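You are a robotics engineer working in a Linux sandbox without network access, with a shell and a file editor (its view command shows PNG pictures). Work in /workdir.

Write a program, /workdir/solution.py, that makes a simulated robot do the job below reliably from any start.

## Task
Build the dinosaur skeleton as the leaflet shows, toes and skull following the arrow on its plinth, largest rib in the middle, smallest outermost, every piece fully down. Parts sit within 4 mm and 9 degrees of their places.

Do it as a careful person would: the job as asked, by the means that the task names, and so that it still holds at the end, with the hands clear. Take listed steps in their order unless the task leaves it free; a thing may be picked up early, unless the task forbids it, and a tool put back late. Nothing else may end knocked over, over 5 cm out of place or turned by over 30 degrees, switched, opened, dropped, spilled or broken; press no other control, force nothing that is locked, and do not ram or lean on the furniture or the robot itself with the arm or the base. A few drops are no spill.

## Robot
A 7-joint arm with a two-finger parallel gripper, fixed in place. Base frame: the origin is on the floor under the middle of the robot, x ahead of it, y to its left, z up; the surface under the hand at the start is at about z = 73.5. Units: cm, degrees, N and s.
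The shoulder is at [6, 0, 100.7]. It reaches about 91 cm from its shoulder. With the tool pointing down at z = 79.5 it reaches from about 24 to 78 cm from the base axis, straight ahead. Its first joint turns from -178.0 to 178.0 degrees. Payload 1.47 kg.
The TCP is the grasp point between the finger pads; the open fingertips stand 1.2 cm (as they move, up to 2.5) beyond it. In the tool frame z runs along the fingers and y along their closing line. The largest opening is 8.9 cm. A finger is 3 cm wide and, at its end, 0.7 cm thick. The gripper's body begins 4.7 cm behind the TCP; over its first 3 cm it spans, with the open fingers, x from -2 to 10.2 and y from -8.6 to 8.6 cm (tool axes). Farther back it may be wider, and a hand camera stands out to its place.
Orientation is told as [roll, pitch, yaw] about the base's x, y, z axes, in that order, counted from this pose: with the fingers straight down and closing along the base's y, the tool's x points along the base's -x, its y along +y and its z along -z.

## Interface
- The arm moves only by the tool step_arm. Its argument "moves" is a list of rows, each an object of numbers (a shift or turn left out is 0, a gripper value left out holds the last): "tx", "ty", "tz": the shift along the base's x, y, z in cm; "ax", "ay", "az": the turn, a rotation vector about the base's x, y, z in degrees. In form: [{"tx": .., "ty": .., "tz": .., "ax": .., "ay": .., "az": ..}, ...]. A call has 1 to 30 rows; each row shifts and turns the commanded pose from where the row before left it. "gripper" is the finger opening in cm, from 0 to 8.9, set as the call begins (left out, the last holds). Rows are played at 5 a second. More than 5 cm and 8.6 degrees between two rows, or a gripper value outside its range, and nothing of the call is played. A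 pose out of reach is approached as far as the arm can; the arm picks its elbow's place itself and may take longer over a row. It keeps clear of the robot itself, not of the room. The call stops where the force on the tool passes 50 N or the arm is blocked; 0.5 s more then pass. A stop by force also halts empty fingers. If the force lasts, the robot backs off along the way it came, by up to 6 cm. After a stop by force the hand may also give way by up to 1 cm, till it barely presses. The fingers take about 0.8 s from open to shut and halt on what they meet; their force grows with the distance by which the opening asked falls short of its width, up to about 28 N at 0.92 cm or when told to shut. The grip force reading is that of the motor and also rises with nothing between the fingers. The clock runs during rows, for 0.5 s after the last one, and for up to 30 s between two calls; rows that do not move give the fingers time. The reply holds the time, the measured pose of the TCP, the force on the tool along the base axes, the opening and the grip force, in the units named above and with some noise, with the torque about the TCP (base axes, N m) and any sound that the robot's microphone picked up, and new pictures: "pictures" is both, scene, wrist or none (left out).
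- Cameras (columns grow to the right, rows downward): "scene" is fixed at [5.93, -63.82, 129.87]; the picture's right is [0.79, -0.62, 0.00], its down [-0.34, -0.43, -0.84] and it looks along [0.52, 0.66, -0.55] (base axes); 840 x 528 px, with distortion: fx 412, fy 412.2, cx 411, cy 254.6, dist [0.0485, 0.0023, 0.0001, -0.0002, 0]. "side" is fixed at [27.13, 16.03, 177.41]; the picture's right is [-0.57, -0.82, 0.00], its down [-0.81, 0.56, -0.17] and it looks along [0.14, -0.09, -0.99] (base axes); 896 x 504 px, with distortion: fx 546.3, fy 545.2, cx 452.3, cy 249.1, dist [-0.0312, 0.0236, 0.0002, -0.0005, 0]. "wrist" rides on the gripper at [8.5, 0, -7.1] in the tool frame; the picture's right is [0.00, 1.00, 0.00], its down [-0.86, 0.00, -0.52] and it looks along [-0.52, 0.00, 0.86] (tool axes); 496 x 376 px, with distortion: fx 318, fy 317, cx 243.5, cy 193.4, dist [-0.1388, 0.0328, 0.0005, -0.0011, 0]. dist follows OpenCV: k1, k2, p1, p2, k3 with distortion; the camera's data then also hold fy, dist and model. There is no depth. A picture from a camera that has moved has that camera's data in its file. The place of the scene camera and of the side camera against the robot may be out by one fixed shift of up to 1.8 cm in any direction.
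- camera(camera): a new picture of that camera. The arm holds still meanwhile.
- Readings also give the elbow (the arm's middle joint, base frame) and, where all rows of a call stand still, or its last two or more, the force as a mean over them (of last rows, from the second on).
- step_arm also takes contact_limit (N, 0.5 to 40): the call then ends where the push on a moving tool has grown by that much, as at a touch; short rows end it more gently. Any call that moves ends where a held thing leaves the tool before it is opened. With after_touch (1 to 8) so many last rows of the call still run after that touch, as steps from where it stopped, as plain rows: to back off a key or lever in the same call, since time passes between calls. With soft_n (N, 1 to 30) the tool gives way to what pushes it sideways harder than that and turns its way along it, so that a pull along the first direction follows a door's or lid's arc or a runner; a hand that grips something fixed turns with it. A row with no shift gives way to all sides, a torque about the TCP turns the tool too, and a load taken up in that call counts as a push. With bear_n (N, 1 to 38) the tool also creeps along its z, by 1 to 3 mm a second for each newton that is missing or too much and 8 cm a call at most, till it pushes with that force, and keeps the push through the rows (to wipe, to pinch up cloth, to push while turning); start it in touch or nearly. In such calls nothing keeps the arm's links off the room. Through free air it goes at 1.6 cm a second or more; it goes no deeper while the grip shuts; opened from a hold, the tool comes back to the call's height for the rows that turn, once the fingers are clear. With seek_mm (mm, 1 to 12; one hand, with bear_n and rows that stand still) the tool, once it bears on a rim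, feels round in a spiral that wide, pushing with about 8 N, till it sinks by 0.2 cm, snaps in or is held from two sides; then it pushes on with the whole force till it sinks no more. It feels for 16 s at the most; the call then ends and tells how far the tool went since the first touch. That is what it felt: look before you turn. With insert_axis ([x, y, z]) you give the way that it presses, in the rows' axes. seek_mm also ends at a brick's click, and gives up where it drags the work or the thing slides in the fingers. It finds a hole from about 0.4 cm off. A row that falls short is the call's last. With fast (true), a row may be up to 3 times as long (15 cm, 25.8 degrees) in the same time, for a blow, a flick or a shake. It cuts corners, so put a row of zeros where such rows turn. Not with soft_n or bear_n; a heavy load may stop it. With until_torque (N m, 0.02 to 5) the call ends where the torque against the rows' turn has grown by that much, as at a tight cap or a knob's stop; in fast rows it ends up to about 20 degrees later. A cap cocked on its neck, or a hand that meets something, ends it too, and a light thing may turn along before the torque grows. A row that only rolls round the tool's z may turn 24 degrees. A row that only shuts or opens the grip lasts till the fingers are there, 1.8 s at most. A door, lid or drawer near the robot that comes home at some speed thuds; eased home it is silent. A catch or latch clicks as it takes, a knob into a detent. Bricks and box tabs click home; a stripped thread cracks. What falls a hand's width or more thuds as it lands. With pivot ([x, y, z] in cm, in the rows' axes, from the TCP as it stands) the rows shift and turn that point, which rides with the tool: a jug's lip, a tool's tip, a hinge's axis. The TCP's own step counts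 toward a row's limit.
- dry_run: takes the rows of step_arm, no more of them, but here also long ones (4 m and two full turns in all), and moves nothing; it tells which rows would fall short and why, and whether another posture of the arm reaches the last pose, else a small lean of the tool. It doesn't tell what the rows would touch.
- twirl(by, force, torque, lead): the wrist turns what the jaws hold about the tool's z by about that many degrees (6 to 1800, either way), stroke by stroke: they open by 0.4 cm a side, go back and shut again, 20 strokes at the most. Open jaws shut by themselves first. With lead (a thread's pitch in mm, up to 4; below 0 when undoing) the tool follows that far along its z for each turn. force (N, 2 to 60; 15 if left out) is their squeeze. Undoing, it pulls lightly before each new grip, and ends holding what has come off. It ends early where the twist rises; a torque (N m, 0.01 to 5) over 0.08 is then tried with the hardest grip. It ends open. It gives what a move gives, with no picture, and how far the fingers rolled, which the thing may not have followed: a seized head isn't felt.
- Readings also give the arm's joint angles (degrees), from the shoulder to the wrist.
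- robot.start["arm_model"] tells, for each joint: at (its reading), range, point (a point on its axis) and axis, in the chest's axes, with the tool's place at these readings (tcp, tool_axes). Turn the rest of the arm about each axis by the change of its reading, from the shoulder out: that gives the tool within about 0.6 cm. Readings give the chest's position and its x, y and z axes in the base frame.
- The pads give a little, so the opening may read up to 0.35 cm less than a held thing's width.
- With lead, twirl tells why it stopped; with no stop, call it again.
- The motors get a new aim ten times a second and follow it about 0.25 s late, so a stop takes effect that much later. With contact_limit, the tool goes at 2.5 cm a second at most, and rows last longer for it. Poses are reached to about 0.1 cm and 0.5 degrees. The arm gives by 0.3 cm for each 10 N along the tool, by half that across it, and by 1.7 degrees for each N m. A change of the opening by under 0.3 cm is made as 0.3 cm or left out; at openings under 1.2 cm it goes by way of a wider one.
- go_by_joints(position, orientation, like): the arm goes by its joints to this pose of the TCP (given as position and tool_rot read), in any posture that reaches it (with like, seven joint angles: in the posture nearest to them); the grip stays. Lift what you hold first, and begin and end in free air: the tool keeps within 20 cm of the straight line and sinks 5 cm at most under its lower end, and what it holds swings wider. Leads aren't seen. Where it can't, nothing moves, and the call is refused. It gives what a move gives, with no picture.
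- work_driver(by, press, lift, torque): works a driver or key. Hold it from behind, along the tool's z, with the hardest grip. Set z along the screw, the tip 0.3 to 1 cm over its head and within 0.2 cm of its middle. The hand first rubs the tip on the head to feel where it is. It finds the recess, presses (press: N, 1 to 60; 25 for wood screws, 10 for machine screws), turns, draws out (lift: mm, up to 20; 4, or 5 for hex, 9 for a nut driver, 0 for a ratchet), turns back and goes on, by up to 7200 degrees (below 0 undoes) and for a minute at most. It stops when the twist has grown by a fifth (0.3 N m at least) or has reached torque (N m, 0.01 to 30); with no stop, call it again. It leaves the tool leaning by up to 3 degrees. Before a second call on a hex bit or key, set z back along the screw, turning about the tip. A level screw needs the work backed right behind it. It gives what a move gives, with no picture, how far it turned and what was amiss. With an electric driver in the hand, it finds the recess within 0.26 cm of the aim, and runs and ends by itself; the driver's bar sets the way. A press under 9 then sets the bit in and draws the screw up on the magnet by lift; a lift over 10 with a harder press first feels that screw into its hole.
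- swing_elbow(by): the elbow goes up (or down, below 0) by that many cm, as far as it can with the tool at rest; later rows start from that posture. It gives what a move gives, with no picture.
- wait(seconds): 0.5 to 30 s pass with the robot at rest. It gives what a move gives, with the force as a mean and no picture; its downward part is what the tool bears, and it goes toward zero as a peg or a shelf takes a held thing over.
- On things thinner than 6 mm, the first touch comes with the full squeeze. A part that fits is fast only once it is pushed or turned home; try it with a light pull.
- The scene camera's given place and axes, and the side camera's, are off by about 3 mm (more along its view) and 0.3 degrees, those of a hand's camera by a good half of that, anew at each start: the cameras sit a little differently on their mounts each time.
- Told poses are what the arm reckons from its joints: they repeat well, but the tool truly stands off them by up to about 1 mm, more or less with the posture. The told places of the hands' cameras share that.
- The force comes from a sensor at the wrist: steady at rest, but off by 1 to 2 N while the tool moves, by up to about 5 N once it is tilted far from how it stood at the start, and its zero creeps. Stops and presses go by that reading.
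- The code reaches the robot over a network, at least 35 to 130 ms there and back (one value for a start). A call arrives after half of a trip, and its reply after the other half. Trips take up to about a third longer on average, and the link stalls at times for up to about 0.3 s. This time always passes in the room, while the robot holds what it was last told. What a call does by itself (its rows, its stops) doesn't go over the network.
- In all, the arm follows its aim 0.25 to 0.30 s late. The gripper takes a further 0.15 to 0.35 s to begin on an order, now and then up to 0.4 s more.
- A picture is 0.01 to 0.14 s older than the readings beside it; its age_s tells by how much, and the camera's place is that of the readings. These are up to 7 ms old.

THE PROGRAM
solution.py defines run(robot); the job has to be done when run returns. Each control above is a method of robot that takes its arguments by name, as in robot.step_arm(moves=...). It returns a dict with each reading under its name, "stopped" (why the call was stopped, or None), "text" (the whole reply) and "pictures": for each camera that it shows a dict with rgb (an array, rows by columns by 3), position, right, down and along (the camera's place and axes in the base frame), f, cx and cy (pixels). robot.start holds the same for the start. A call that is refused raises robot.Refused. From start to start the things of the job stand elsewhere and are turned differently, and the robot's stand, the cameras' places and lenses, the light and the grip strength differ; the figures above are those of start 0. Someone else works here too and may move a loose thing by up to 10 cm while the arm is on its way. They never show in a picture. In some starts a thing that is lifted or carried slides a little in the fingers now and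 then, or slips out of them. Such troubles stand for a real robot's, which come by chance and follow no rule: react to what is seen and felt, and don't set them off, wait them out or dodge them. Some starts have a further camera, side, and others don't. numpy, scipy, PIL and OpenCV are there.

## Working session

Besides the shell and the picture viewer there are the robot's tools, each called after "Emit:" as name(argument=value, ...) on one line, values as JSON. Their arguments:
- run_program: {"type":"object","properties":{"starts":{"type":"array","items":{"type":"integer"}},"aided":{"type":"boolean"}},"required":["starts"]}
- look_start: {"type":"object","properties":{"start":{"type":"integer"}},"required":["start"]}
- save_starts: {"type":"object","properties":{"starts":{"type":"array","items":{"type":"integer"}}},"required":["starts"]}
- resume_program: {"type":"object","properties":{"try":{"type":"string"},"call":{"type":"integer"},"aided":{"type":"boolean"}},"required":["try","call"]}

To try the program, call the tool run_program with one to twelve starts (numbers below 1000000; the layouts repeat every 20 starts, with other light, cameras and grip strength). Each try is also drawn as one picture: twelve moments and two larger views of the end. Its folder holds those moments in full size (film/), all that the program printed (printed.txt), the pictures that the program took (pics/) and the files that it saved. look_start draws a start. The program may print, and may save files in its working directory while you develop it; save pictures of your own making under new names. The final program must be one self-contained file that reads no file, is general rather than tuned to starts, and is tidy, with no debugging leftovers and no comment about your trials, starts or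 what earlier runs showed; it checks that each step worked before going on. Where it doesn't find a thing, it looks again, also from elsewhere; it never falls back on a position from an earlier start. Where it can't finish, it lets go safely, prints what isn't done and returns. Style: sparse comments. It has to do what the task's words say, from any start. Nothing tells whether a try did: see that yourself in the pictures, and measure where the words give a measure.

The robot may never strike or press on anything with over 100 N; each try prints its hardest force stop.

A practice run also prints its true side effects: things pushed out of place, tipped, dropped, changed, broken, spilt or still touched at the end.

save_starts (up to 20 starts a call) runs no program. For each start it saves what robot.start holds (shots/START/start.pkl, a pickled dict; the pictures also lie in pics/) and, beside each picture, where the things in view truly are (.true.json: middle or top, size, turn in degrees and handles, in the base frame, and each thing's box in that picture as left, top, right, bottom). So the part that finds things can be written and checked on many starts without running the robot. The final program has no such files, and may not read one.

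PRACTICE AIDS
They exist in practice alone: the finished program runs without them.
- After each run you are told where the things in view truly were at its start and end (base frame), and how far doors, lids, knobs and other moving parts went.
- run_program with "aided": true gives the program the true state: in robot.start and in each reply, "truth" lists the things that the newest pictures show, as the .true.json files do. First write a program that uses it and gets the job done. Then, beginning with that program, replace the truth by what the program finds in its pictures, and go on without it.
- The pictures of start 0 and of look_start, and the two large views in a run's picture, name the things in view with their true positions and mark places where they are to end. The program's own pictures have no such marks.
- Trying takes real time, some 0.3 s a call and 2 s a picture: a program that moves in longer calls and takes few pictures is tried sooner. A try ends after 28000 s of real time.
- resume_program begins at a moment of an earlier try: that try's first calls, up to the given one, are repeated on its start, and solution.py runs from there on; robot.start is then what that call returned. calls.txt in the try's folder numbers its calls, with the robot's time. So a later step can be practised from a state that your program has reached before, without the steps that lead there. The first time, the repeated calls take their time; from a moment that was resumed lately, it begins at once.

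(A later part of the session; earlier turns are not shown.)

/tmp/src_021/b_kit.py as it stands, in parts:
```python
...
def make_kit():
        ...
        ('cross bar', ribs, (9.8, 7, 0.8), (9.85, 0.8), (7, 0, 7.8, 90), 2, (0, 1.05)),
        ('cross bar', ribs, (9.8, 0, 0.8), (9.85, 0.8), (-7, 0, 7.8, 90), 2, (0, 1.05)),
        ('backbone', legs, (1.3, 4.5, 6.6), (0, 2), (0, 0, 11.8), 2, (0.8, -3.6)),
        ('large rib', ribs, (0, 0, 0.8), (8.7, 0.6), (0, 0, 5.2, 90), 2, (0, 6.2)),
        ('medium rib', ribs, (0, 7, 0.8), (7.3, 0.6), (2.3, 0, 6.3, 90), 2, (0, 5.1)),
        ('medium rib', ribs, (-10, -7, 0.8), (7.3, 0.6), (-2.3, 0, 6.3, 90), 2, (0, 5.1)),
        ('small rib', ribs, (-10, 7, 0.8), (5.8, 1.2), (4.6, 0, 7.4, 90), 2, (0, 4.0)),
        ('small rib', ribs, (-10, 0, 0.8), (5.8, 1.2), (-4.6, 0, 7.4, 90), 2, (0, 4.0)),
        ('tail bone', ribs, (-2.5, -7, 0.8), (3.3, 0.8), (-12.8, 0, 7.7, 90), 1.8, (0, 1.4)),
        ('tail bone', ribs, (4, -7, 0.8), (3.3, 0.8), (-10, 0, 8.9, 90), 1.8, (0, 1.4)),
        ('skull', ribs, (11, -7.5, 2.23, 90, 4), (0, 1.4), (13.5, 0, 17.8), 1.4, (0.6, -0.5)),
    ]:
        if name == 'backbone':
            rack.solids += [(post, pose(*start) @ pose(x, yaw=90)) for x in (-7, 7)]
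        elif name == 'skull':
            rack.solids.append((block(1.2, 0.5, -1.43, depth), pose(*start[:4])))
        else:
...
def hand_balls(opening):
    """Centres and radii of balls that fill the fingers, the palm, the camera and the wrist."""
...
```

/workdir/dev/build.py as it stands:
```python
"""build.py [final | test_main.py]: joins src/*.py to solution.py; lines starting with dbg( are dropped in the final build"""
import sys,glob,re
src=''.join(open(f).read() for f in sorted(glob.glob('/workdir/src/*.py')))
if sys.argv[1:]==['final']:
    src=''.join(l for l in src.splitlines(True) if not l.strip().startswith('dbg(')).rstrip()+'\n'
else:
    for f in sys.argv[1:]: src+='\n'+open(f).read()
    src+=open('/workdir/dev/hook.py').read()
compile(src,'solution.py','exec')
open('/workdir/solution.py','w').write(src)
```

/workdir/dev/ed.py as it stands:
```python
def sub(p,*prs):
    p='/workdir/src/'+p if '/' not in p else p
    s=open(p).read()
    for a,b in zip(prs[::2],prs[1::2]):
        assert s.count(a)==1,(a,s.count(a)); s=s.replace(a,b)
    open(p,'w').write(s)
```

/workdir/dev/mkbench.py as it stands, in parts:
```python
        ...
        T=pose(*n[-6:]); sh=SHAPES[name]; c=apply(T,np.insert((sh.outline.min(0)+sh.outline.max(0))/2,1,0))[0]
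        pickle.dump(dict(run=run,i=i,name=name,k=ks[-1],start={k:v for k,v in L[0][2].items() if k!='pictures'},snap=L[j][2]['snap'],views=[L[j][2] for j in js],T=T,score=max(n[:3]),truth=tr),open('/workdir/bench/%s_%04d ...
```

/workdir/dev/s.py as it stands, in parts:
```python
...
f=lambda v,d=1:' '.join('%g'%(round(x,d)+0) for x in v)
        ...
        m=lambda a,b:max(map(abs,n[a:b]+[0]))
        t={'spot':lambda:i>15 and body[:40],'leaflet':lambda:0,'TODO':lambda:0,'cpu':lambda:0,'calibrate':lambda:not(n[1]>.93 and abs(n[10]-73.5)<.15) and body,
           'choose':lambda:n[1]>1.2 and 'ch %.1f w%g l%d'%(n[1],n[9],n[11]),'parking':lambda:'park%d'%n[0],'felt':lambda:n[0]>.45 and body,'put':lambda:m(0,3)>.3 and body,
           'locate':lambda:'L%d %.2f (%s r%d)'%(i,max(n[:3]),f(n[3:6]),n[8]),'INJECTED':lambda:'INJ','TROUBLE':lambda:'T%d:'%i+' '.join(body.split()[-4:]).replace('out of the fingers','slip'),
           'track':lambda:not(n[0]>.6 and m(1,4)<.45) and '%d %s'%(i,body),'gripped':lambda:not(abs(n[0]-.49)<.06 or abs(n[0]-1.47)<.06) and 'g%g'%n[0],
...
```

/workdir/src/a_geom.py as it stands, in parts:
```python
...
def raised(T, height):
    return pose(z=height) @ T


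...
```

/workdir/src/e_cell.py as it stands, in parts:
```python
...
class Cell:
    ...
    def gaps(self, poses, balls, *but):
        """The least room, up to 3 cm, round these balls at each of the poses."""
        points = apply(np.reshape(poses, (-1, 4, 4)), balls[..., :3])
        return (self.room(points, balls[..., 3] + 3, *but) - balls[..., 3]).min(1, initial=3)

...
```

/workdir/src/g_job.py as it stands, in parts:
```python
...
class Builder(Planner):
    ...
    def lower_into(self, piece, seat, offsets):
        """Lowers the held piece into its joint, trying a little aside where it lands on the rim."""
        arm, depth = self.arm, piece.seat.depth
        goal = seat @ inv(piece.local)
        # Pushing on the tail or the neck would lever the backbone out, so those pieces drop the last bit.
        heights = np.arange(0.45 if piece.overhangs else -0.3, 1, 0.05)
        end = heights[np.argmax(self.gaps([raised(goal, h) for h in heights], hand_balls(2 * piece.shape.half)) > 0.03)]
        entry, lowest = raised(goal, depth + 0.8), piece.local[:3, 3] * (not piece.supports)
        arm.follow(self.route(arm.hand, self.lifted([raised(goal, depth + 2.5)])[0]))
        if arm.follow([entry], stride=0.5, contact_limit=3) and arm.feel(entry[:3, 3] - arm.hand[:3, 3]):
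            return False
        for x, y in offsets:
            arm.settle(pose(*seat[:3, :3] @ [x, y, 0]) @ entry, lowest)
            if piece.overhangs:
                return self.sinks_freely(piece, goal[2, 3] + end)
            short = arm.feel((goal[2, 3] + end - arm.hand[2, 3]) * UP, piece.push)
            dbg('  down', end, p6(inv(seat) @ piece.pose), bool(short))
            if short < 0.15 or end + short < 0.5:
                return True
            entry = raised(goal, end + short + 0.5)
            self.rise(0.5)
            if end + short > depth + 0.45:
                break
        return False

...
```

```bash
cd /workdir && python3 - <<'E'
exec(open('dev/ed.py').read())
s=open('src/b_kit.py').read(); s=s.replace('90), 1.8, (0, 1.4))','90), 1.8, (0, 1.7))'); open('src/b_kit.py','w').write(s)
sub('g_job.py','''        heights = np.arange(0.45 if piece.overhangs else -0.3, 1, 0.05)
        end = heights[np.argmax(self.gaps([raised(goal, h) for h in heights], hand_balls(2 * piece.shape.half)) > 0.03)]
''','''        least, margin = (0.45, 0.3) if piece.overhangs else (-0.3, 0.03)
        heights = np.arange(least, 1, 0.05)
        end = heights[np.argmax(self.gaps([raised(goal, h) for h in heights], hand_balls(2 * piece.shape.half)) > margin)]
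''')
s=open('dev/s.py').read().replace("max(n[:3]),f(n[3:6]),n[8]","max(n[:-6]),f(n[-6:-3]),n[-1]").replace("n[1]>.93","n[1]>.8"); open('dev/s.py','w').write(s)
s=open('dev/mkbench.py').read().replace("max(n[:3])","max(n[:-6])"); open('dev/mkbench.py','w').write(s)
E
python3 dev/s.py 026_start311 | tail -1 | cut -c1-1400;  python3 dev/s.py 026_start312 | grep ^327 | cut -c500-1900; python3 dev/p.py 026_start311 442-448
```

```text
387 small rib: T397:slip; L408 0.85 (35.1 -22.6 76.7 r179); L416 0.88 (35.1 -22.6 76.7 r-179); ch 9.5 w0.5 l35; park3; T425:slip; L440 0.76 (36.3 -39.3 75.4 r-97); L448 0.80 (36.4 -39.3 75.4 r-97); ch 4.7 w1.4 l53; park5; T456:fingers landed on it; L468 0.75 (36.3 -39.3 75.4 r97); L476 0.78 (36.3 -39.3 75.4 r-96); ch 5.0 w5 l53; park5; g4.88; T487:slip; L500 0.75 (36.2 -39.3 75.5 r97); L508 0.78 (36.1 -39.3 75.4 r-97); ch 6.0 w5 l53; park5; T517:fingers landed on it; L529 0.75 (36.1 -39.3 75.4 r97); L539 0.81 (36.1 -39.3 75.4 r96); ch 5.0 w5 l53; park5; g0; T548:the fingers missed it; L558 0.76 (36.1 -39.2 75.4 r97); L566 0.78 (36.1 -39.2 75.4 r96); ch 4.6 w1.4 l53; park5; L590 0.86 (36.8 -62 73.4 r0); L600 0.89 (36.8 -62 73.4 r0);
64 0.63 (28.1 17.3 73.6 r-89); L472 0.63 (28.1 17.3 73.6 r-90); ch 7.7 w3.4 l22; park0; g3.39; L499 0.71 (64.1 -3.5 73.6 r-90); L509 0.68 (64 -3.5 73.6 r90); ch 5.1 w1.4 l45; park7; g1.36; L537 0.91 (67 0.9 73.4 r0); L547 0.92 (67 0.9 73.4 r0); ch 1.7 w0.5 l0; support 0.83 [-0.08 0.15 0.27]; dn564(0.13 0.08 0.46 F 0 -0.2 0.7); insp572 0.06 (-0.03 0.01 1.46) bone False; insp578 0.08 (0.01 0.07 0.17) bone False; 589 pressed tail bone -0.02; insp596 0.03 (0.08 0.02 -0.1) bone False; L606 0.84 (17 28.6 75.7 r179); L614 0.88 (17 28.6 75.6 r179); ch 5.4 w0.5 l1; park2; L638 0.86 (35.7 56 74.7 r0); L648 0.84 (35.7 55.9 74.7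 r0); ch 2.5 w0.5 l45; dn665(-0.07 0.09 0.47 F 0.1 0 1.1); dn675(0.09 0.03 0.51 F 0 -0.2 0.9); dn688(0.06 0.09 0.47 F -0.1 -0.2 0.8); dn698(0.11 -0.12 0.49 F -0.2 -0.2 0.9); dn707(0.08 -0.06 0.48 F -0.1 -0.1 0.8); park7; put down [-0.02 -0.03 -0.88 0.2 0.54 -0.17]; L735 0.87 (31 55.2 73.4 r0); L743 0.88 (31 55.1 73.4 r0); dn759(-0.1 0.04 0.44 F -0.1 -0.1 0.8); dn769(0 0.03 0.51 F 0.1 -0.2 0.9);
```

View /tmp/p.png

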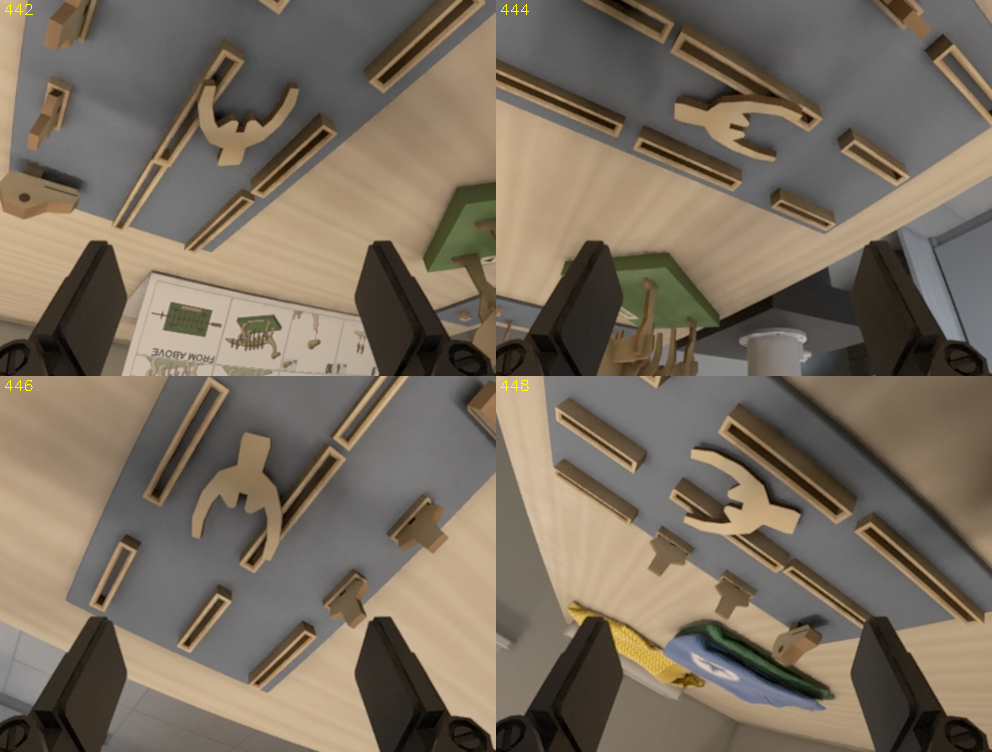

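```bash
cd /workdir && python3 dev/build.py
```

```text
(no output)
```

Emit:
run_program(starts=[309,312,310,314], aided=true)

```text
start 309: the program ran to its end; ended at 986 s after 491 calls; force stops 0; side effects: none; picture: runs/027_start309/film.png
truly, at the start (base frame, cm): dinosaur plinth middle [37.5, 4.3, 74.5], turned -122.0 degrees; thin leg middle [32.9, 24.0, 78.8], turned -84.0 degrees; thin leg middle [39.9, 24.8, 78.8], turned -84.0 degrees; thick leg middle [46.8, 25.5, 78.8], turned -84.0 degrees; thick leg middle [53.8, 26.2, 78.8], turned -84.0 degrees; cross bar middle [52.9, -25.0, 75.6], turned -92.0 degrees; cross bar middle [52.6, -32.0, 75.6], turned -92.0 degrees; backbone middle [42.2, 33.4, 81.2], turned -174.0 degrees; small rib middle [33.1, -24.2, 77.6], turned -92.0 degrees; medium rib middle [32.5, -38.2, 78.1], turned -92.0 degrees; large rib middle [42.8, -31.6, 78.7], turned -92.0 degrees; medium rib middle [43.1, -24.6, 78.1], turned -92.0 degrees; small rib middle [32.8, -31.2, 77.6], turned -92.0 degrees; tail bone middle [40.0, -38.5, 76.1], turned -92.0 degrees; tail bone middle [46.5, -38.7, 76.1], turned -92.0 degrees; skull middle [53.5, -38.4, 77.0], turned -92.0 degrees
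truly, at the end (base frame, cm): dinosaur plinth middle [37.5, 4.3, 74.5], turned -122.0 degrees; thin leg middle [38.4, 12.2, 78.8], turned -122.0 degrees; thin leg middle [44.2, 8.7, 78.8], turned -122.0 degrees; thick leg middle [31.0, 0.2, 78.8], turned -122.0 degrees; thick leg middle [36.8, -3.4, 78.8], turned -122.0 degrees; cross bar middle [41.2, 10.3, 82.6], turned -122.0 degrees; cross bar middle [33.9, -1.6, 82.6], turned -122.0 degrees; backbone middle [36.8, 3.0, 86.4], turned -122.0 degrees; small rib middle [40.0, 8.2, 84.2], turned -121.0 degrees; medium rib middle [36.3, 2.3, 83.6], turned -122.0 degrees; large rib middle [37.5, 4.3, 83.1], turned -122.0 degrees; medium rib middle [38.8, 6.3, 83.6], turned -121.0 degrees; small rib middle [35.2, 0.4, 84.2], turned -122.0 degrees; tail bone middle [30.8, -6.6, 83.0], turned -122.0 degrees; tail bone middle [32.3, -4.2, 84.2], turned -121.0 degrees; skull middle [45.2, 16.8, 92.7], turned -122.0 degrees
Trouble with the tail bone: it slipped out of the fingers.
The skeleton is complete.

start 312: the program ran to its end; ended at 847 s after 432 calls; force stops 0; side effects: none; picture: runs/027_start312/film.png
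truly, at the start (base frame, cm): dinosaur plinth middle [30.0, 34.9, 74.5], turned -127.0 degrees; thin leg middle [5.8, 46.8, 78.8], turned -42.0 degrees; thin leg middle [10.4, 52.1, 78.8], turned -42.0 degrees; thick leg middle [15.2, 57.2, 78.8], turned -42.0 degrees; thick leg middle [19.9, 62.4, 78.8], turned -42.0 degrees; cross bar middle [53.7, 28.1, 75.6], turned -42.0 degrees; cross bar middle [58.9, 23.4, 75.6], turned -42.0 degrees; backbone middle [6.5, 60.1, 81.2], turned -132.0 degrees; small rib middle [40.5, 13.4, 77.6], turned -42.0 degrees; medium rib middle [50.9, 4.0, 78.1], turned -42.0 degrees; large rib middle [52.4, 16.1, 78.7], turned -42.0 degrees; medium rib middle [47.2, 20.8, 78.1], turned -42.0 degrees; small rib middle [45.7, 8.7, 77.6], turned -42.0 degrees; tail bone middle [55.9, 9.6, 76.1], turned -42.0 degrees; tail bone middle [60.3, 14.4, 76.1], turned -42.0 degrees; skull middle [64.5, 20.0, 77.0], turned -42.0 degrees
truly, at the end (base frame, cm): dinosaur plinth middle [30.0, 34.9, 74.5], turned -127.0 degrees; thin leg middle [31.6, 42.7, 78.8], turned -127.0 degrees; thin leg middle [37.0, 38.6, 78.8], turned -127.0 degrees; thick leg middle [23.1, 31.3, 78.8], turned -127.0 degrees; thick leg middle [28.6, 27.3, 78.8], turned -127.0 degrees; cross bar middle [34.2, 40.5, 82.6], turned 53.0 degrees; cross bar middle [25.9, 29.3, 82.6], turned 53.0 degrees; backbone middle [29.2, 33.7, 86.4], turned -127.0 degrees; small rib middle [32.8, 38.5, 84.2], turned 53.0 degrees; medium rib middle [28.7, 33.0, 83.6], turned 54.0 degrees; large rib middle [30.0, 34.9, 83.1], turned 53.0 degrees; medium rib middle [31.4, 36.7, 83.6], turned 53.0 degrees; small rib middle [27.3, 31.2, 84.2], turned 53.0 degrees; tail bone middle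 [22.4, 24.6, 83.0], turned 53.0 degrees; tail bone middle [24.1, 26.9, 84.2], turned 53.0 degrees; skull middle [38.8, 46.7, 92.7], turned -127.0 degrees
The skeleton is complete.

start 310: the program ran to its end; ended at 853 s after 433 calls; force stops 0; side effects: none; picture: runs/027_start310/film.png
truly, at the start (base frame, cm): dinosaur plinth middle [39.4, 38.0, 74.5], turned 95.0 degrees; thin leg middle [17.8, 44.9, 78.8], turned -41.0 degrees; thin leg middle [22.4, 50.1, 78.8], turned -41.0 degrees; thick leg middle [27.1, 55.3, 78.8], turned -41.0 degrees; thick leg middle [31.8, 60.5, 78.8], turned -41.0 degrees; cross bar middle [63.8, 25.2, 75.6], turned -44.0 degrees; cross bar middle [68.9, 20.3, 75.6], turned -44.0 degrees; backbone middle [18.3, 58.1, 81.2], turned -131.0 degrees; small rib middle [50.1, 10.9, 77.6], turned -44.0 degrees; medium rib middle [60.2, 1.2, 78.1], turned -44.0 degrees; large rib middle [62.1, 13.3, 78.7], turned -44.0 degrees; medium rib middle [57.1, 18.1, 78.1], turned -44.0 degrees; small rib middle [55.2, 6.0, 77.6], turned -44.0 degrees; tail bone middle [65.4, 6.6, 76.1], turned -44.0 degrees; tail bone middle [69.9, 11.3, 76.1], turned -44.0 degrees; skull middle [74.3, 16.8, 77.0], turned -44.0 degrees
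truly, at the end (base frame, cm): dinosaur plinth middle [39.4, 38.0, 74.5], turned 95.0 degrees; thin leg middle [43.4, 31.1, 78.8], turned 95.0 degrees; thin leg middle [36.6, 30.5, 78.8], turned 95.0 degrees; thick leg middle [42.1, 45.2, 78.8], turned 95.0 degrees; thick leg middle [35.4, 44.6, 78.8], turned 95.0 degrees; cross bar middle [40.0, 31.0, 82.6], turned -85.0 degrees; cross bar middle [38.7, 44.9, 82.6], turned -85.0 degrees; backbone middle [39.2, 39.5, 86.4], turned 95.0 degrees; small rib middle [39.8, 33.4, 84.2], turned -85.0 degrees; medium rib middle [39.2, 40.3, 83.6], turned -85.0 degrees; large rib middle [39.4, 38.0, 83.1], turned -85.0 degrees; medium rib middle [39.6, 35.7, 83.6], turned -85.0 degrees; small rib middle [39.0, 42.6, 84.2], turned -85.0 degrees; tail bone middle [38.3, 50.7, 83.0], turned -86.0 degrees; tail bone middle [38.5, 47.9, 84.2], turned -85.0 degrees; skull middle [40.7, 23.4, 92.8], turned 95.0 degrees
The skeleton is complete.

start 314: the program ran to its end; ended at 852 s after 404 calls; force stops 0; side effects: none; picture: runs/027_start314/film.png
truly, at the start (base frame, cm): dinosaur plinth middle [41.3, -9.2, 74.5], turned -7.0 degrees; thin leg middle [27.1, 21.4, 78.8], turned -90.0 degrees; thin leg middle [34.1, 21.4, 78.8], turned -90.0 degrees; thick leg middle [41.1, 21.3, 78.8], turned -90.0 degrees; thick leg middle [48.1, 21.3, 78.8], turned -90.0 degrees; cross bar middle [48.1, -29.6, 75.6], turned -92.0 degrees; cross bar middle [47.9, -36.6, 75.6], turned -92.0 degrees; backbone middle [37.4, 29.7, 81.2], turned -180.0 degrees; small rib middle [28.3, -29.0, 77.6], turned -92.0 degrees; medium rib middle [27.9, -43.0, 78.1], turned -92.0 degrees; large rib middle [38.1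, -36.3, 78.7], turned -92.0 degrees; medium rib middle [38.3, -29.3, 78.1], turned -92.0 degrees; small rib middle [28.1, -36.0, 77.6], turned -92.0 degrees; tail bone middle [35.4, -43.2, 76.1], turned -92.0 degrees; tail bone middle [41.9, -43.4, 76.1], turned -92.0 degrees; skull middle [48.9, -43.0, 77.0], turned -92.0 degrees
truly, at the end (base frame, cm): dinosaur plinth middle [41.3, -9.2, 74.5], turned -7.0 degrees; thin leg middle [33.7, -11.8, 78.8], turned -6.0 degrees; thin leg middle [34.5, -5.0, 78.8], turned -7.0 degrees; thick leg middle [47.8, -13.4, 78.8], turned -7.0 degrees; thick leg middle [48.6, -6.6, 78.8], turned -7.0 degrees; cross bar middle [34.3, -8.4, 82.6], turned -7.0 degrees; cross bar middle [48.2, -10.0, 82.6], turned -7.0 degrees; backbone middle [42.7, -9.4, 86.4], turned -7.0 degrees; small rib middle [36.7, -8.6, 84.2], turned -6.0 degrees; medium rib middle [43.6, -9.5, 83.6], turned -7.0 degrees; large rib middle [41.3, -9.2, 83.1], turned -7.0 degrees; medium rib middle [39.0, -8.9, 83.6], turned -7.0 degrees; small rib middle [45.8, -9.8, 84.2], turned -7.0 degrees; tail bone middle [54.0, -10.7, 83.0], turned -6.0 degrees; tail bone middle [51.2, -10.4, 84.2], turned -7.0 degrees; skull middle [26.7, -7.4, 92.7], turned -7.0 degrees
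The skeleton is complete.
```

```bash
cd /workdir; python3 dev/s.py 027 | cut -c1-500
```

```text
## 027_start309 
173 backbone: dn192(0.11 -0.06 0.54); dn196(-0.1 -0.06 0.55); dn203(0.11 -0.04 0.52); dn214(-0.06 -0.15 0.43);
371 tail bone: T381:slip; L396 0.75 (44.3 -33.8 74.4 r0); L404 0.86 (44.2 -33.7 74.3 r0);
426 skull: dn443(0.14 -0.02 0.93 F -0.3 0.1 -0.5);
455 review: insp471 0.52 (0.07 0.07 0.23) skull False;
## 027_start310 
30 thin leg: dn48(0.01 0.05 0.84); dn53(-0.15 -0.01 0.87);
112 thick leg: dn126(-0.03 0.06 0.78); dn131(-0.15 0.02 0.85);
191 backbone: dn209(0.01 0.07 0.56);
313 small rib: ch 1.2 w0.5 l0;
364 tail bone: dn383(0.01 -0.03 1.15 F 0.1 -0.3 -0.1);
## 027_start312 
57 thin leg: dn72(-0.01 -0.02 0.66);
83 thick leg: dn99(0 0.03 0.66);
113 thick leg: dn128(0.06 0 0.65);
142 cross bar: dn161(-0.1 -0.12 1.35); dn165(-0.09 -0.05 1.37);
364 tail bone: dn382(-0.06 -0.05 0.71 F 0 0.1 0);
## 027_start314 
```

```bash
cd /workdir && python3 dev/build.py final && wc -l solution.py && sed -n 1,420p solution.py
```

```text
1631 solution.py
"""Builds the slot-together dinosaur skeleton on its plinth.

Lengths are in cm, angles in degrees, poses are 4 x 4 matrices. Every thing is modelled as
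flat prisms, which are fitted to the wrist camera's pictures and used to plan clear paths.
"""
from collections import namedtuple
from contextlib import suppress
from functools import cache

import cv2
import numpy as np
from numpy.linalg import inv, norm
from scipy.spatial.transform import Rotation


class Trouble(Exception):
    """A step could not be done."""


# ---------------------------------------------------------------- geometry

def pose(x=0.0, y=0.0, z=0.0, yaw=0.0, pitch=0.0, roll=0.0):
    T = np.eye(4)
    T[:3, 3] = x, y, z
    if yaw or pitch or roll:
        T[:3, :3] = Rotation.from_euler('xyz', [roll, pitch, yaw], degrees=True).as_matrix()
    return T


def raised(T, height):
    return pose(z=height) @ T


def apply(T, points):
    return np.atleast_2d(points) @ np.swapaxes(T[..., :3, :3], -1, -2) + T[..., None, :3, 3]


def yaw_of(T):
    """The turn about the vertical that is left when the lean is taken out."""
    return np.degrees(np.arctan2(T[..., 1, 0] - T[..., 0, 1], T[..., 0, 0] + T[..., 1, 1]))


def lean_of(T):
    return np.degrees(np.arccos(np.clip(T[..., 2, 2], -1, 1)))


def wrap(angle):
    return (angle + 180) % 360 - 180


def nudged(T, step):
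    """T shifted by step[:3] and turned about its own origin by step[3:], in the base's axes."""
    step = np.asarray(step, float)
    out = np.broadcast_to(T, step.shape[:-1] + (4, 4)).copy()
    out[..., :3, :3] = Rotation.from_rotvec(step[..., 3:], degrees=True).as_matrix() @ T[..., :3, :3]
    out[..., :3, 3] += step[..., :3]
    return out


def step_between(A, B):
    turn = Rotation.from_matrix(B[:3, :3] @ A[:3, :3].T).as_rotvec(degrees=True)
    return np.r_[B[:3, 3] - A[:3, 3], turn]


def apart(A, B):
    step = step_between(A, B)
    return norm(step[:3]), norm(step[3:])


def line(A, B, stride, turn):
    """Poses from just after A up to B, at most stride and turn apart."""
    step = step_between(A, B)
    n = max(1, int(np.ceil(max(norm(step[:3]) / stride, norm(step[3:]) / turn))))
    return list(nudged(A, np.outer(np.arange(1, n + 1) / n, step)))


def unit(v):
    return v / np.maximum(norm(v, axis=-1, keepdims=True), 1e-9)


# ---------------------------------------------------------------- the kit

TABLE, MAT, GREEN, PAPER, WOOD, OTHER, HIDDEN = range(7)


def spread(length):
    count = round(length / 0.35)
    return (np.arange(count) + 0.5) / max(count, 1)


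class Prism:
    """An outline in the x-z plane, with a thickness along y."""
    CELL, RIM = 0.05, 2.0

    def __init__(self, outline, thickness=0.5, colour=WOOD, plain=True):
        outline = np.array(outline, float)
        if cv2.contourArea(outline.astype(np.float32), True) < 0:
            outline = outline[::-1]
        self.outline, self.half, self.colour, self.plain = outline, thickness / 2, colour, plain
        self.low, self.high = outline.min(0) - self.RIM, outline.max(0) + self.RIM
        inside = np.zeros(np.ceil((self.high - self.low) / self.CELL).astype(int)[::-1] + 1, np.uint8)
        cv2.fillPoly(inside, [np.round((outline - self.low) / self.CELL).astype(np.int32)], 1)
        self.field = self.CELL * (cv2.distanceTransform(1 - inside, cv2.DIST_L2, 5) + inside
                                  - cv2.distanceTransform(inside, cv2.DIST_L2, 5))
        self.middle = np.insert(np.argwhere(inside).mean(0)[::-1] * self.CELL + self.low, 1, 0)

        across = np.array([0.0, 1, 0])
        corners = np.insert(outline, 1, 0, axis=1)
        sides = np.roll(corners, -1, 0) - corners
        outward = unit(np.cross(across, sides))
        rim, edges = [], []
        for corner, side, out, before in zip(corners, sides, outward, np.roll(outward, 1, 0)):
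            for t in spread(norm(side)):
                rim.append((corner + t * side, out))
                edges += [(rim[-1][0] + s * self.half * across, unit(side), out, s * across) for s in (-1, 1)]
            if before @ side < 0:
                edges += [(corner + (t - 0.5) * thickness * across, across, out, before)
                          for t in spread(thickness + 0.4)]
        self.rings = np.array([corners + s * self.half * across for s in (-1, 1)])
        self.rim, self.rim_normals = np.swapaxes(rim, 0, 1)
        self.edges = np.swapaxes(edges, 0, 1)

    def distance(self, points):
        flat = points[..., ::2]
        near = np.clip(flat, self.low, self.high)
        cell = ((near - self.low) / self.CELL + 0.5).astype(int)
        a = self.field[cell[..., 1], cell[..., 0]] + norm(flat - near, axis=-1)
        b = abs(points[..., 1]) - self.half
        return np.hypot(np.maximum(a, 0), np.maximum(b, 0)) + np.minimum(np.maximum(a, b), 0)


def mirrored(half):
    return half + [(-x, z) for x, z in half[::-1]]


def notch(x, mouth, floor):
    """A slot, as met when going anticlockwise round an outline."""
    w = 0.28 if mouth > floor else -0.28
    return [(x + w, mouth), (x + w, floor), (x - w, floor), (x - w, mouth)]


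def block(length, width, bottom, top, colour=WOOD):
    return Prism(mirrored([(length / 2, bottom), (length / 2, top)]), width, colour, plain=colour in (GREEN, MAT))


def leg(front, back):
    return Prism(front + notch(0, 9, 8) + back + mirrored([(-0.79, 1.2), (-0.79, 0.15), (-0.64, 0)]))


def rib(w, length):
    half = [(0.28, 0), (0.28, -1), (0.72, -1), (w / 2, -0.4), (w - 1, -1), (w - 0.7, -2.15), (w - 0.7, -length),
            (w - 0.2, -length), (w, -2.15), (w - 0.3, -0.6), (0.62 * w, 0.8), (0.7, 1.4), (0.7, 3.2)]
    return Prism(np.add(mirrored(half), (0, length)))


SHAPES = {
    'thin leg': leg([(1.7, 1.2), (1.4, 1.8), (0.6, 2.2), (0.4, 4.4), (0.2, 5.4), (1.2, 7.2), (1.1, 9)],
                    [(-1.1, 9), (-1.3, 7.4), (-1.0, 5.6), (-1.2, 5.0), (-0.7, 4.2), (-1.1, 1.2)]),
    'thick leg': leg([(2.1, 1.2), (1.7, 1.9), (0.4, 2.4), (0.2, 4.0), (1.5, 5.8), (1.9, 7.6), (1.3, 9)],
                     [(-1.3, 9), (-2.0, 7.8), (-1.2, 6.2), (-0.4, 5.4), (-1.2, 4.0), (-1.2, 1.2)]),
    'cross bar': Prism(mirrored([(1.4, 0.5), (2.2, 0)] + notch(3.4, 0, 1)
                                + [(4.6, 0), (4.7, 1.4), (4.2, 2.2), (1.6, 2.6), (0.28, 2.6), (0.28, 1.6)])),
    'backbone': Prism([(-5.2, -2.2), (5.2, -2.2), (6, -3.4)] + notch(7, -3.4, -2.4)
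                      + [(8, -3.4), (10.8, -1.4), (13, 1.8), (14.5, 6), (14.1, 6), (14.1, 7.4), (12.9, 7.4),
                         (12.9, 6), (12.5, 6), (11.8, 3.4), (10.4, 1.2), (8.2, 0)]
                      + [point for x in (4.6, 2.3, 0, -2.3, -4.6) for point in notch(x, 0, -1)]
                      + [(-6, 0), (-9.2, -1.1)] + notch(-10, -1.1, -2) + [(-10.8, -1.1), (-12, -2.3)]
                      + notch(-12.8, -2.3, -3.2) + [(-13.6, -2.3), (-17.5, -4.8), (-17.2, -5.2), (-13.6, -4.3),
                                                    (-11.8, -4.2), (-9.2, -3.2), (-8, -3.4)]
                      + notch(-7, -3.4, -2.4) + [(-6, -3.4)]),
    'large rib': rib(4.1, 5.6),
    'medium rib': rib(3.4, 4.5),
    'small rib': rib(2.7, 3.4),
    'tail bone': Prism(mirrored([(0.28, 0.9), (0.28, 0), (1.3, 0), (1.3, 0.7), (1.7, 1.6), (0.7, 2.1), (0.6, 3.6)])),
    'skull': Prism([(-1.3, 0), (3.25, 0), (3.7, 0.4), (3.5, 1.2), (1.9, 1.55), (0.7, 2.6), (-0.7, 2.5), (-1.5, 1.2)], 1.5),
}


class Thing:
    """A rigid thing made of prisms; it goes along with whatever it rests on."""

    def __init__(self, name, solids):
        self.name, self.solids = name, solids
        self.base, self.local = None, None

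    @property
    def pose(self):
        return self.local if self.base is None else self.base.pose @ self.local

    @property
    def known(self):
        return self.local is not None and (self.base is None or self.base.known)

    def put(self, T, base=None):
        self.base, self.local = base, T if base is None else inv(base.pose) @ T

    def placed_solids(self):
        T = self.pose
        return [(prism, T @ local) for prism, local in self.solids]


class Seat:
    """Where a piece sits when fully down, and how deep the joint is."""

    def __init__(self, base, local, depth):
        self.base, self.local, self.depth = base, local, depth

    @property
    def pose(self):
        return self.base.pose @ self.local


class Piece(Thing):
    def __init__(self, name, socket, seat, hold):
        super().__init__(name, [(SHAPES[name], pose())])
        self.shape, self.socket, self.seat = SHAPES[name], socket, seat
        self.base, self.local = socket.base, socket.local
        self.hold, self.supports = pose(hold[0], 0, hold[1]), []
        self.overhangs = name in ('tail bone', 'skull')
        self.push = 3 if self.overhangs else 10 if name.endswith('leg') else 5
        self.done, self.last_seen = False, None
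        self.turns = [pose(), pose(yaw=180)] if name.split()[-1] in ('bar', 'rib', 'bone') else [pose()]

    @property
    def middle(self):
        return apply(self.pose, self.shape.middle)[0]

    @property
    def aim(self):
        return min((self.seat.pose @ turn for turn in self.turns), key=lambda T: apart(T, self.pose)[1])

    def within(self, distance, turn):
        """Whether it is that near its place on the model."""
        shift = self.middle - apply(self.aim, self.shape.middle)[0]
        return norm(shift) < distance and apart(self.aim, self.pose)[1] < turn

    @property
    def overlap(self):
        """How far it can slide down in the fingers that hold it."""
        return min(apply(self.local, self.shape.rim)[:, 2].max(), 4.5)

    def lose(self):
        self.last_seen = self.pose if self.known else self.last_seen
        self.put(None)

    def balls(self, T):
        return np.c_[apply(T, self.shape.rim - 0.25 * self.shape.rim_normals), np.full(len(self.shape.rim), 0.25)]


def make_kit():
    """The plinth, the two racks, the leaflet, and the pieces in the leaflet's order."""
    plinth = Thing('plinth', [(block(21, 13, 0.22, 2, GREEN), pose()), (block(10, 1.8, 1.98, 2, PAPER), pose(y=5.3))])
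    legs = Thing('leg rack', [(block(30, 16, 0.3, 0.7, MAT), pose())])
    ribs = Thing('rib rack', [(block(30, 19, 0.3, 0.7, MAT), pose())])
    leaflet = Thing('leaflet', [(Prism([(-0.7, 0), (15, 0), (14.4, 27)], 44, OTHER, plain=False), pose())])
    post = Prism(mirrored([(1.5, -5.8), (1.5, -1.4), (0.28, -1.4), (0.28, -2.4)]))
    pieces = []
    # name, rack, place there, socket length and depth, place on the plinth, joint depth, fingertips on the piece
    for name, rack, start, (length, depth), end, joint, hold in [
        ('thin leg', legs, (-10.5, -4.05, 0.8, 90), (2.25, 1.2), (7, 3.4, 0.8), 1.2, (0, 4.6)),
        ('thin leg', legs, (-3.5, -4.05, 0.8, 90), (2.25, 1.2), (7, -3.4, 0.8), 1.2, (0, 4.6)),
        ('thick leg', legs, (3.5, -4.05, 0.8, 90), (2.25, 1.2), (-7, 3.4, 0.8), 1.2, (0, 4.6)),
        ('thick leg', legs, (10.5, -4.05, 0.8, 90), (2.25, 1.2), (-7, -3.4, 0.8), 1.2, (0, 4.6)),
        ('cross bar', ribs, (9.8, 7, 0.8), (9.85, 0.8), (7, 0, 7.8, 90), 2, (0, 1.05)),
        ('cross bar', ribs, (9.8, 0, 0.8), (9.85, 0.8), (-7, 0, 7.8, 90), 2, (0, 1.05)),
        ('backbone', legs, (1.3, 4.5, 6.6), (0, 2), (0, 0, 11.8), 2, (0.8, -3.6)),
        ('large rib', ribs, (0, 0, 0.8), (8.7, 0.6), (0, 0, 5.2, 90), 2, (0, 6.2)),
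        ('medium rib', ribs, (0, 7, 0.8), (7.3, 0.6), (2.3, 0, 6.3, 90), 2, (0, 5.1)),
        ('medium rib', ribs, (-10, -7, 0.8), (7.3, 0.6), (-2.3, 0, 6.3, 90), 2, (0, 5.1)),
        ('small rib', ribs, (-10, 7, 0.8), (5.8, 1.2), (4.6, 0, 7.4, 90), 2, (0, 4.0)),
        ('small rib', ribs, (-10, 0, 0.8), (5.8, 1.2), (-4.6, 0, 7.4, 90), 2, (0, 4.0)),
        ('tail bone', ribs, (-2.5, -7, 0.8), (3.3, 0.8), (-12.8, 0, 7.7, 90), 1.8, (0, 1.7)),
        ('tail bone', ribs, (4, -7, 0.8), (3.3, 0.8), (-10, 0, 8.9, 90), 1.8, (0, 1.7)),
        ('skull', ribs, (11, -7.5, 2.23, 90, 4), (0, 1.4), (13.5, 0, 17.8), 1.4, (0.6, -0.5)),
    ]:
        if name == 'backbone':
            rack.solids += [(post, pose(*start) @ pose(x, yaw=90)) for x in (-7, 7)]
        elif name == 'skull':
            rack.solids.append((block(1.2, 0.5, -1.43, depth), pose(*start[:4])))
        else:
            rack.solids.append((block(length, 1.16, 0, depth), pose(*start)))
        pieces.append(Piece(name, Seat(rack, pose(*start), depth), Seat(plinth, pose(*end), joint), hold))
    for piece, supports in zip(pieces[4:], [pieces[0:2], pieces[2:4], pieces[4:6]] + 8 * [pieces[6:7]]):
        piece.supports = supports
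    return plinth, [legs, ribs], leaflet, pieces


def finger_rise(opening):
    return np.interp(opening, [2, 4, 6, 7.5, 8.9], [0, 0.1, 0.4, 0.75, 1.25])


def finger_boxes(opening):
    """Lowest and highest corners, in the hand frame, of boxes round the fingers and their links."""
    y, z = opening / 2, finger_rise(opening)
    outer = min(y + 5, 8.6)
    one = np.array([[(-1.6, y, z), (1.6, y + 0.7, z + 1.5)],
                    [(-1.6, y, z + 1.0), (1.6, y + 1.3, z + 4.2)],
                    [(-1.6, y, z + 3.6), (1.6, y + 1.9, z + 5.6)],
                    [(-1.5, y + 0.8, z + 4.7), (1.5, y + 3.2, z + 7.2)],
                    [(-1.5, outer - 3, z + 6), (1.5, outer, z + 9.5)]])
    return np.concatenate([one, np.sort(one * [1, -1, 1], axis=1)])


PALM_BOXES = np.array([[(-2.9, -5.3, 7), (2.9, 5.3, 13)], [(-4, -5.3, 9), (4, 5.3, 26)],
                       [(2.4, -1.8, 10.2), (6, 1.8, 14.8)], [(-10.8, -2.3, 8.6), (-6.6, 2.3, 13)],
                       [(-9, -2, 11.5), (-3, 2, 17)], [(-11, -11, 19), (11, 11, 41)]])


@cache
def hand_balls(opening):
    """Centres and radii of balls that fill the fingers, the palm, the camera and the wrist."""
    balls = []
    for low, high in np.concatenate([finger_boxes(opening), PALM_BOXES]):
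        r = (high - low).min() / 2
        axes = [np.linspace(a + r, b - r, 1 + int(np.ceil((b - a - 2.01 * r) / (1.2 * r)))) for a, b in zip(low, high)]
        balls.append(np.stack(np.meshgrid(*axes, [r]), -1).reshape(-1, 4))
    return np.concatenate(balls)


# ---------------------------------------------------------------- pictures

def sample(image, pixels, outside=0, blend=cv2.INTER_LINEAR):
    grid = np.float32(pixels).reshape(len(pixels), -1, 2)
    return cv2.remap(image, grid, None, blend, borderValue=outside).reshape(pixels.shape[:-1])


def flattened(points):
    return points[..., :2] / np.maximum(points[..., 2:], 0.3)


def distance_to(mask):
    return np.minimum(cv2.distanceTransform(np.uint8(~mask), cv2.DIST_L2, 5), 999)


def fixed_point(polygon):
    return np.round(np.clip(polygon, -2e4, 2e4) * 8).astype(np.int32)


def fill(image, polygon, value):
    cv2.fillPoly(image, [fixed_point(polygon)], value, shift=3)


def clipped(polygon, depth):
    """The part of a polygon where depth is positive."""
    kept = []
    for p, q, a, b in zip(np.roll(polygon, 1, 0), polygon, np.roll(depth, 1), depth):
        if (a > 0) != (b > 0):
            kept.append(p + (q - p) * a / (a - b))
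        if b > 0:
            kept.append(q)
    return np.array(kept)


class View:
    """An undistorted wrist picture; mount is the shared correction of the camera's place."""
    PAD = 20

    def __init__(self, picture, hand, opening, mount):
        axes = Rotation.from_matrix(np.transpose([picture[k] for k in ('right', 'down', 'along')]))
        self.told = pose(*picture['position'])
        self.told[:3, :3] = axes.as_matrix()
        self.hand, self.opening, self.mount = hand, opening, mount
        self.focal = np.array([picture['f'], picture.get('fy', picture['f'])])
        self.centre = np.array([picture['cx'], picture['cy']]) + self.PAD
        lens, ideal = (np.array([[self.focal[0], 0, c[0]], [0, self.focal[1], c[1]], [0, 0, 1]])
                       for c in (self.centre - self.PAD, self.centre))
        raw = np.float32(picture['rgb'])
        height, width = raw.shape[:2]
        u, v = cv2.initUndistortRectifyMap(lens, np.array(picture.get('dist', [0] * 5), float), None, ideal,
                                           (width + 2 * self.PAD, height + 2 * self.PAD), cv2.CV_32FC1)
        self.rgb = cv2.remap(cv2.GaussianBlur(raw, (0, 0), 0.6), u, v, cv2.INTER_LINEAR, borderMode=cv2.BORDER_REPLICATE)
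        red, green, blue = cv2.split(np.log(self.rgb + 4))
        self.warmth, self.greenness, self.light = red - blue, green - red, (red + green + blue) / 3
        self.blocked = np.uint8((u < 1) | (v < 1) | (u > width - 2) | (v > height - 2))
        for box in finger_boxes(opening) + [[-0.2], [0.2]]:
            corners = self.project(apply(hand, np.stack(np.meshgrid(*box.T), -1).reshape(-1, 3)))
            fill(self.blocked, cv2.convexHull(np.float32(corners)), 1)

    @property
    def camera(self):
        return self.told @ self.mount

    def project(self, points, camera=None):
        camera = self.camera if camera is None else camera
        return flattened((points - camera[:3, 3]) @ camera[:3, :3]) * self.focal + self.centre

    def rays(self, pixels):
        return unit(np.c_[(pixels - self.centre) / self.focal, np.ones(len(pixels))] @ self.camera[:3, :3].T)

    def colours(self, table):
        """The colour that each pixel has, judged against the table's."""
        w, g, light = (cv2.GaussianBlur(channel, (0, 0), 0.8) - level
                       for channel, level in zip((self.warmth, self.greenness, self.light), table))
        return np.uint8(np.select(
            [self.blocked > 0, (light < -2) | (abs(w) > 0.8), (g > 0.17) & (w > -0.27), (w > 0.13) & (g < 0.05),
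             (abs(w + 0.47) < 0.15) & (g > 0.1), (w > -0.085) & (g < 0.05), (w > -0.32) & (light > -0.2)],
            [HIDDEN, OTHER, GREEN, WOOD, MAT, TABLE, PAPER], OTHER))

    def faces(self, prism, T):
        camera, rings = self.camera, apply(T, prism.rings)
        walls = np.concatenate([rings, np.roll(rings, 1, 1)[::-1]]).swapaxes(0, 1)
        for polygon in [*rings, *walls]:
            depth = (polygon - camera[:3, 3]) @ camera[:3, 2] - 1
            if depth.max() > 0:
                yield self.project(polygon if depth.min() > 0 else clipped(polygon, depth), camera)

    def draw(self, solids):
        """The colour that each pixel should have."""
        image = np.zeros(self.blocked.shape, np.uint8)
        for prism, T in sorted((s for s in solids if s[0].colour != OTHER), key=lambda s: s[0].colour):
            for polygon in self.faces(prism, T):
                fill(image, polygon, prism.colour)
        image[self.blocked > 0] = HIDDEN
        return image

    def match(self, prism, T, drawing, reach):
        """Points of the prism's visible outline, their normals in the picture, and the edges found there."""
        points, along, first, second = prism.edges
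        sight = apply(inv(T), self.camera[:3, 3]) - points
        keep = ((sight * first).sum(1) > 0) != ((sight * second).sum(1) > 0)
```

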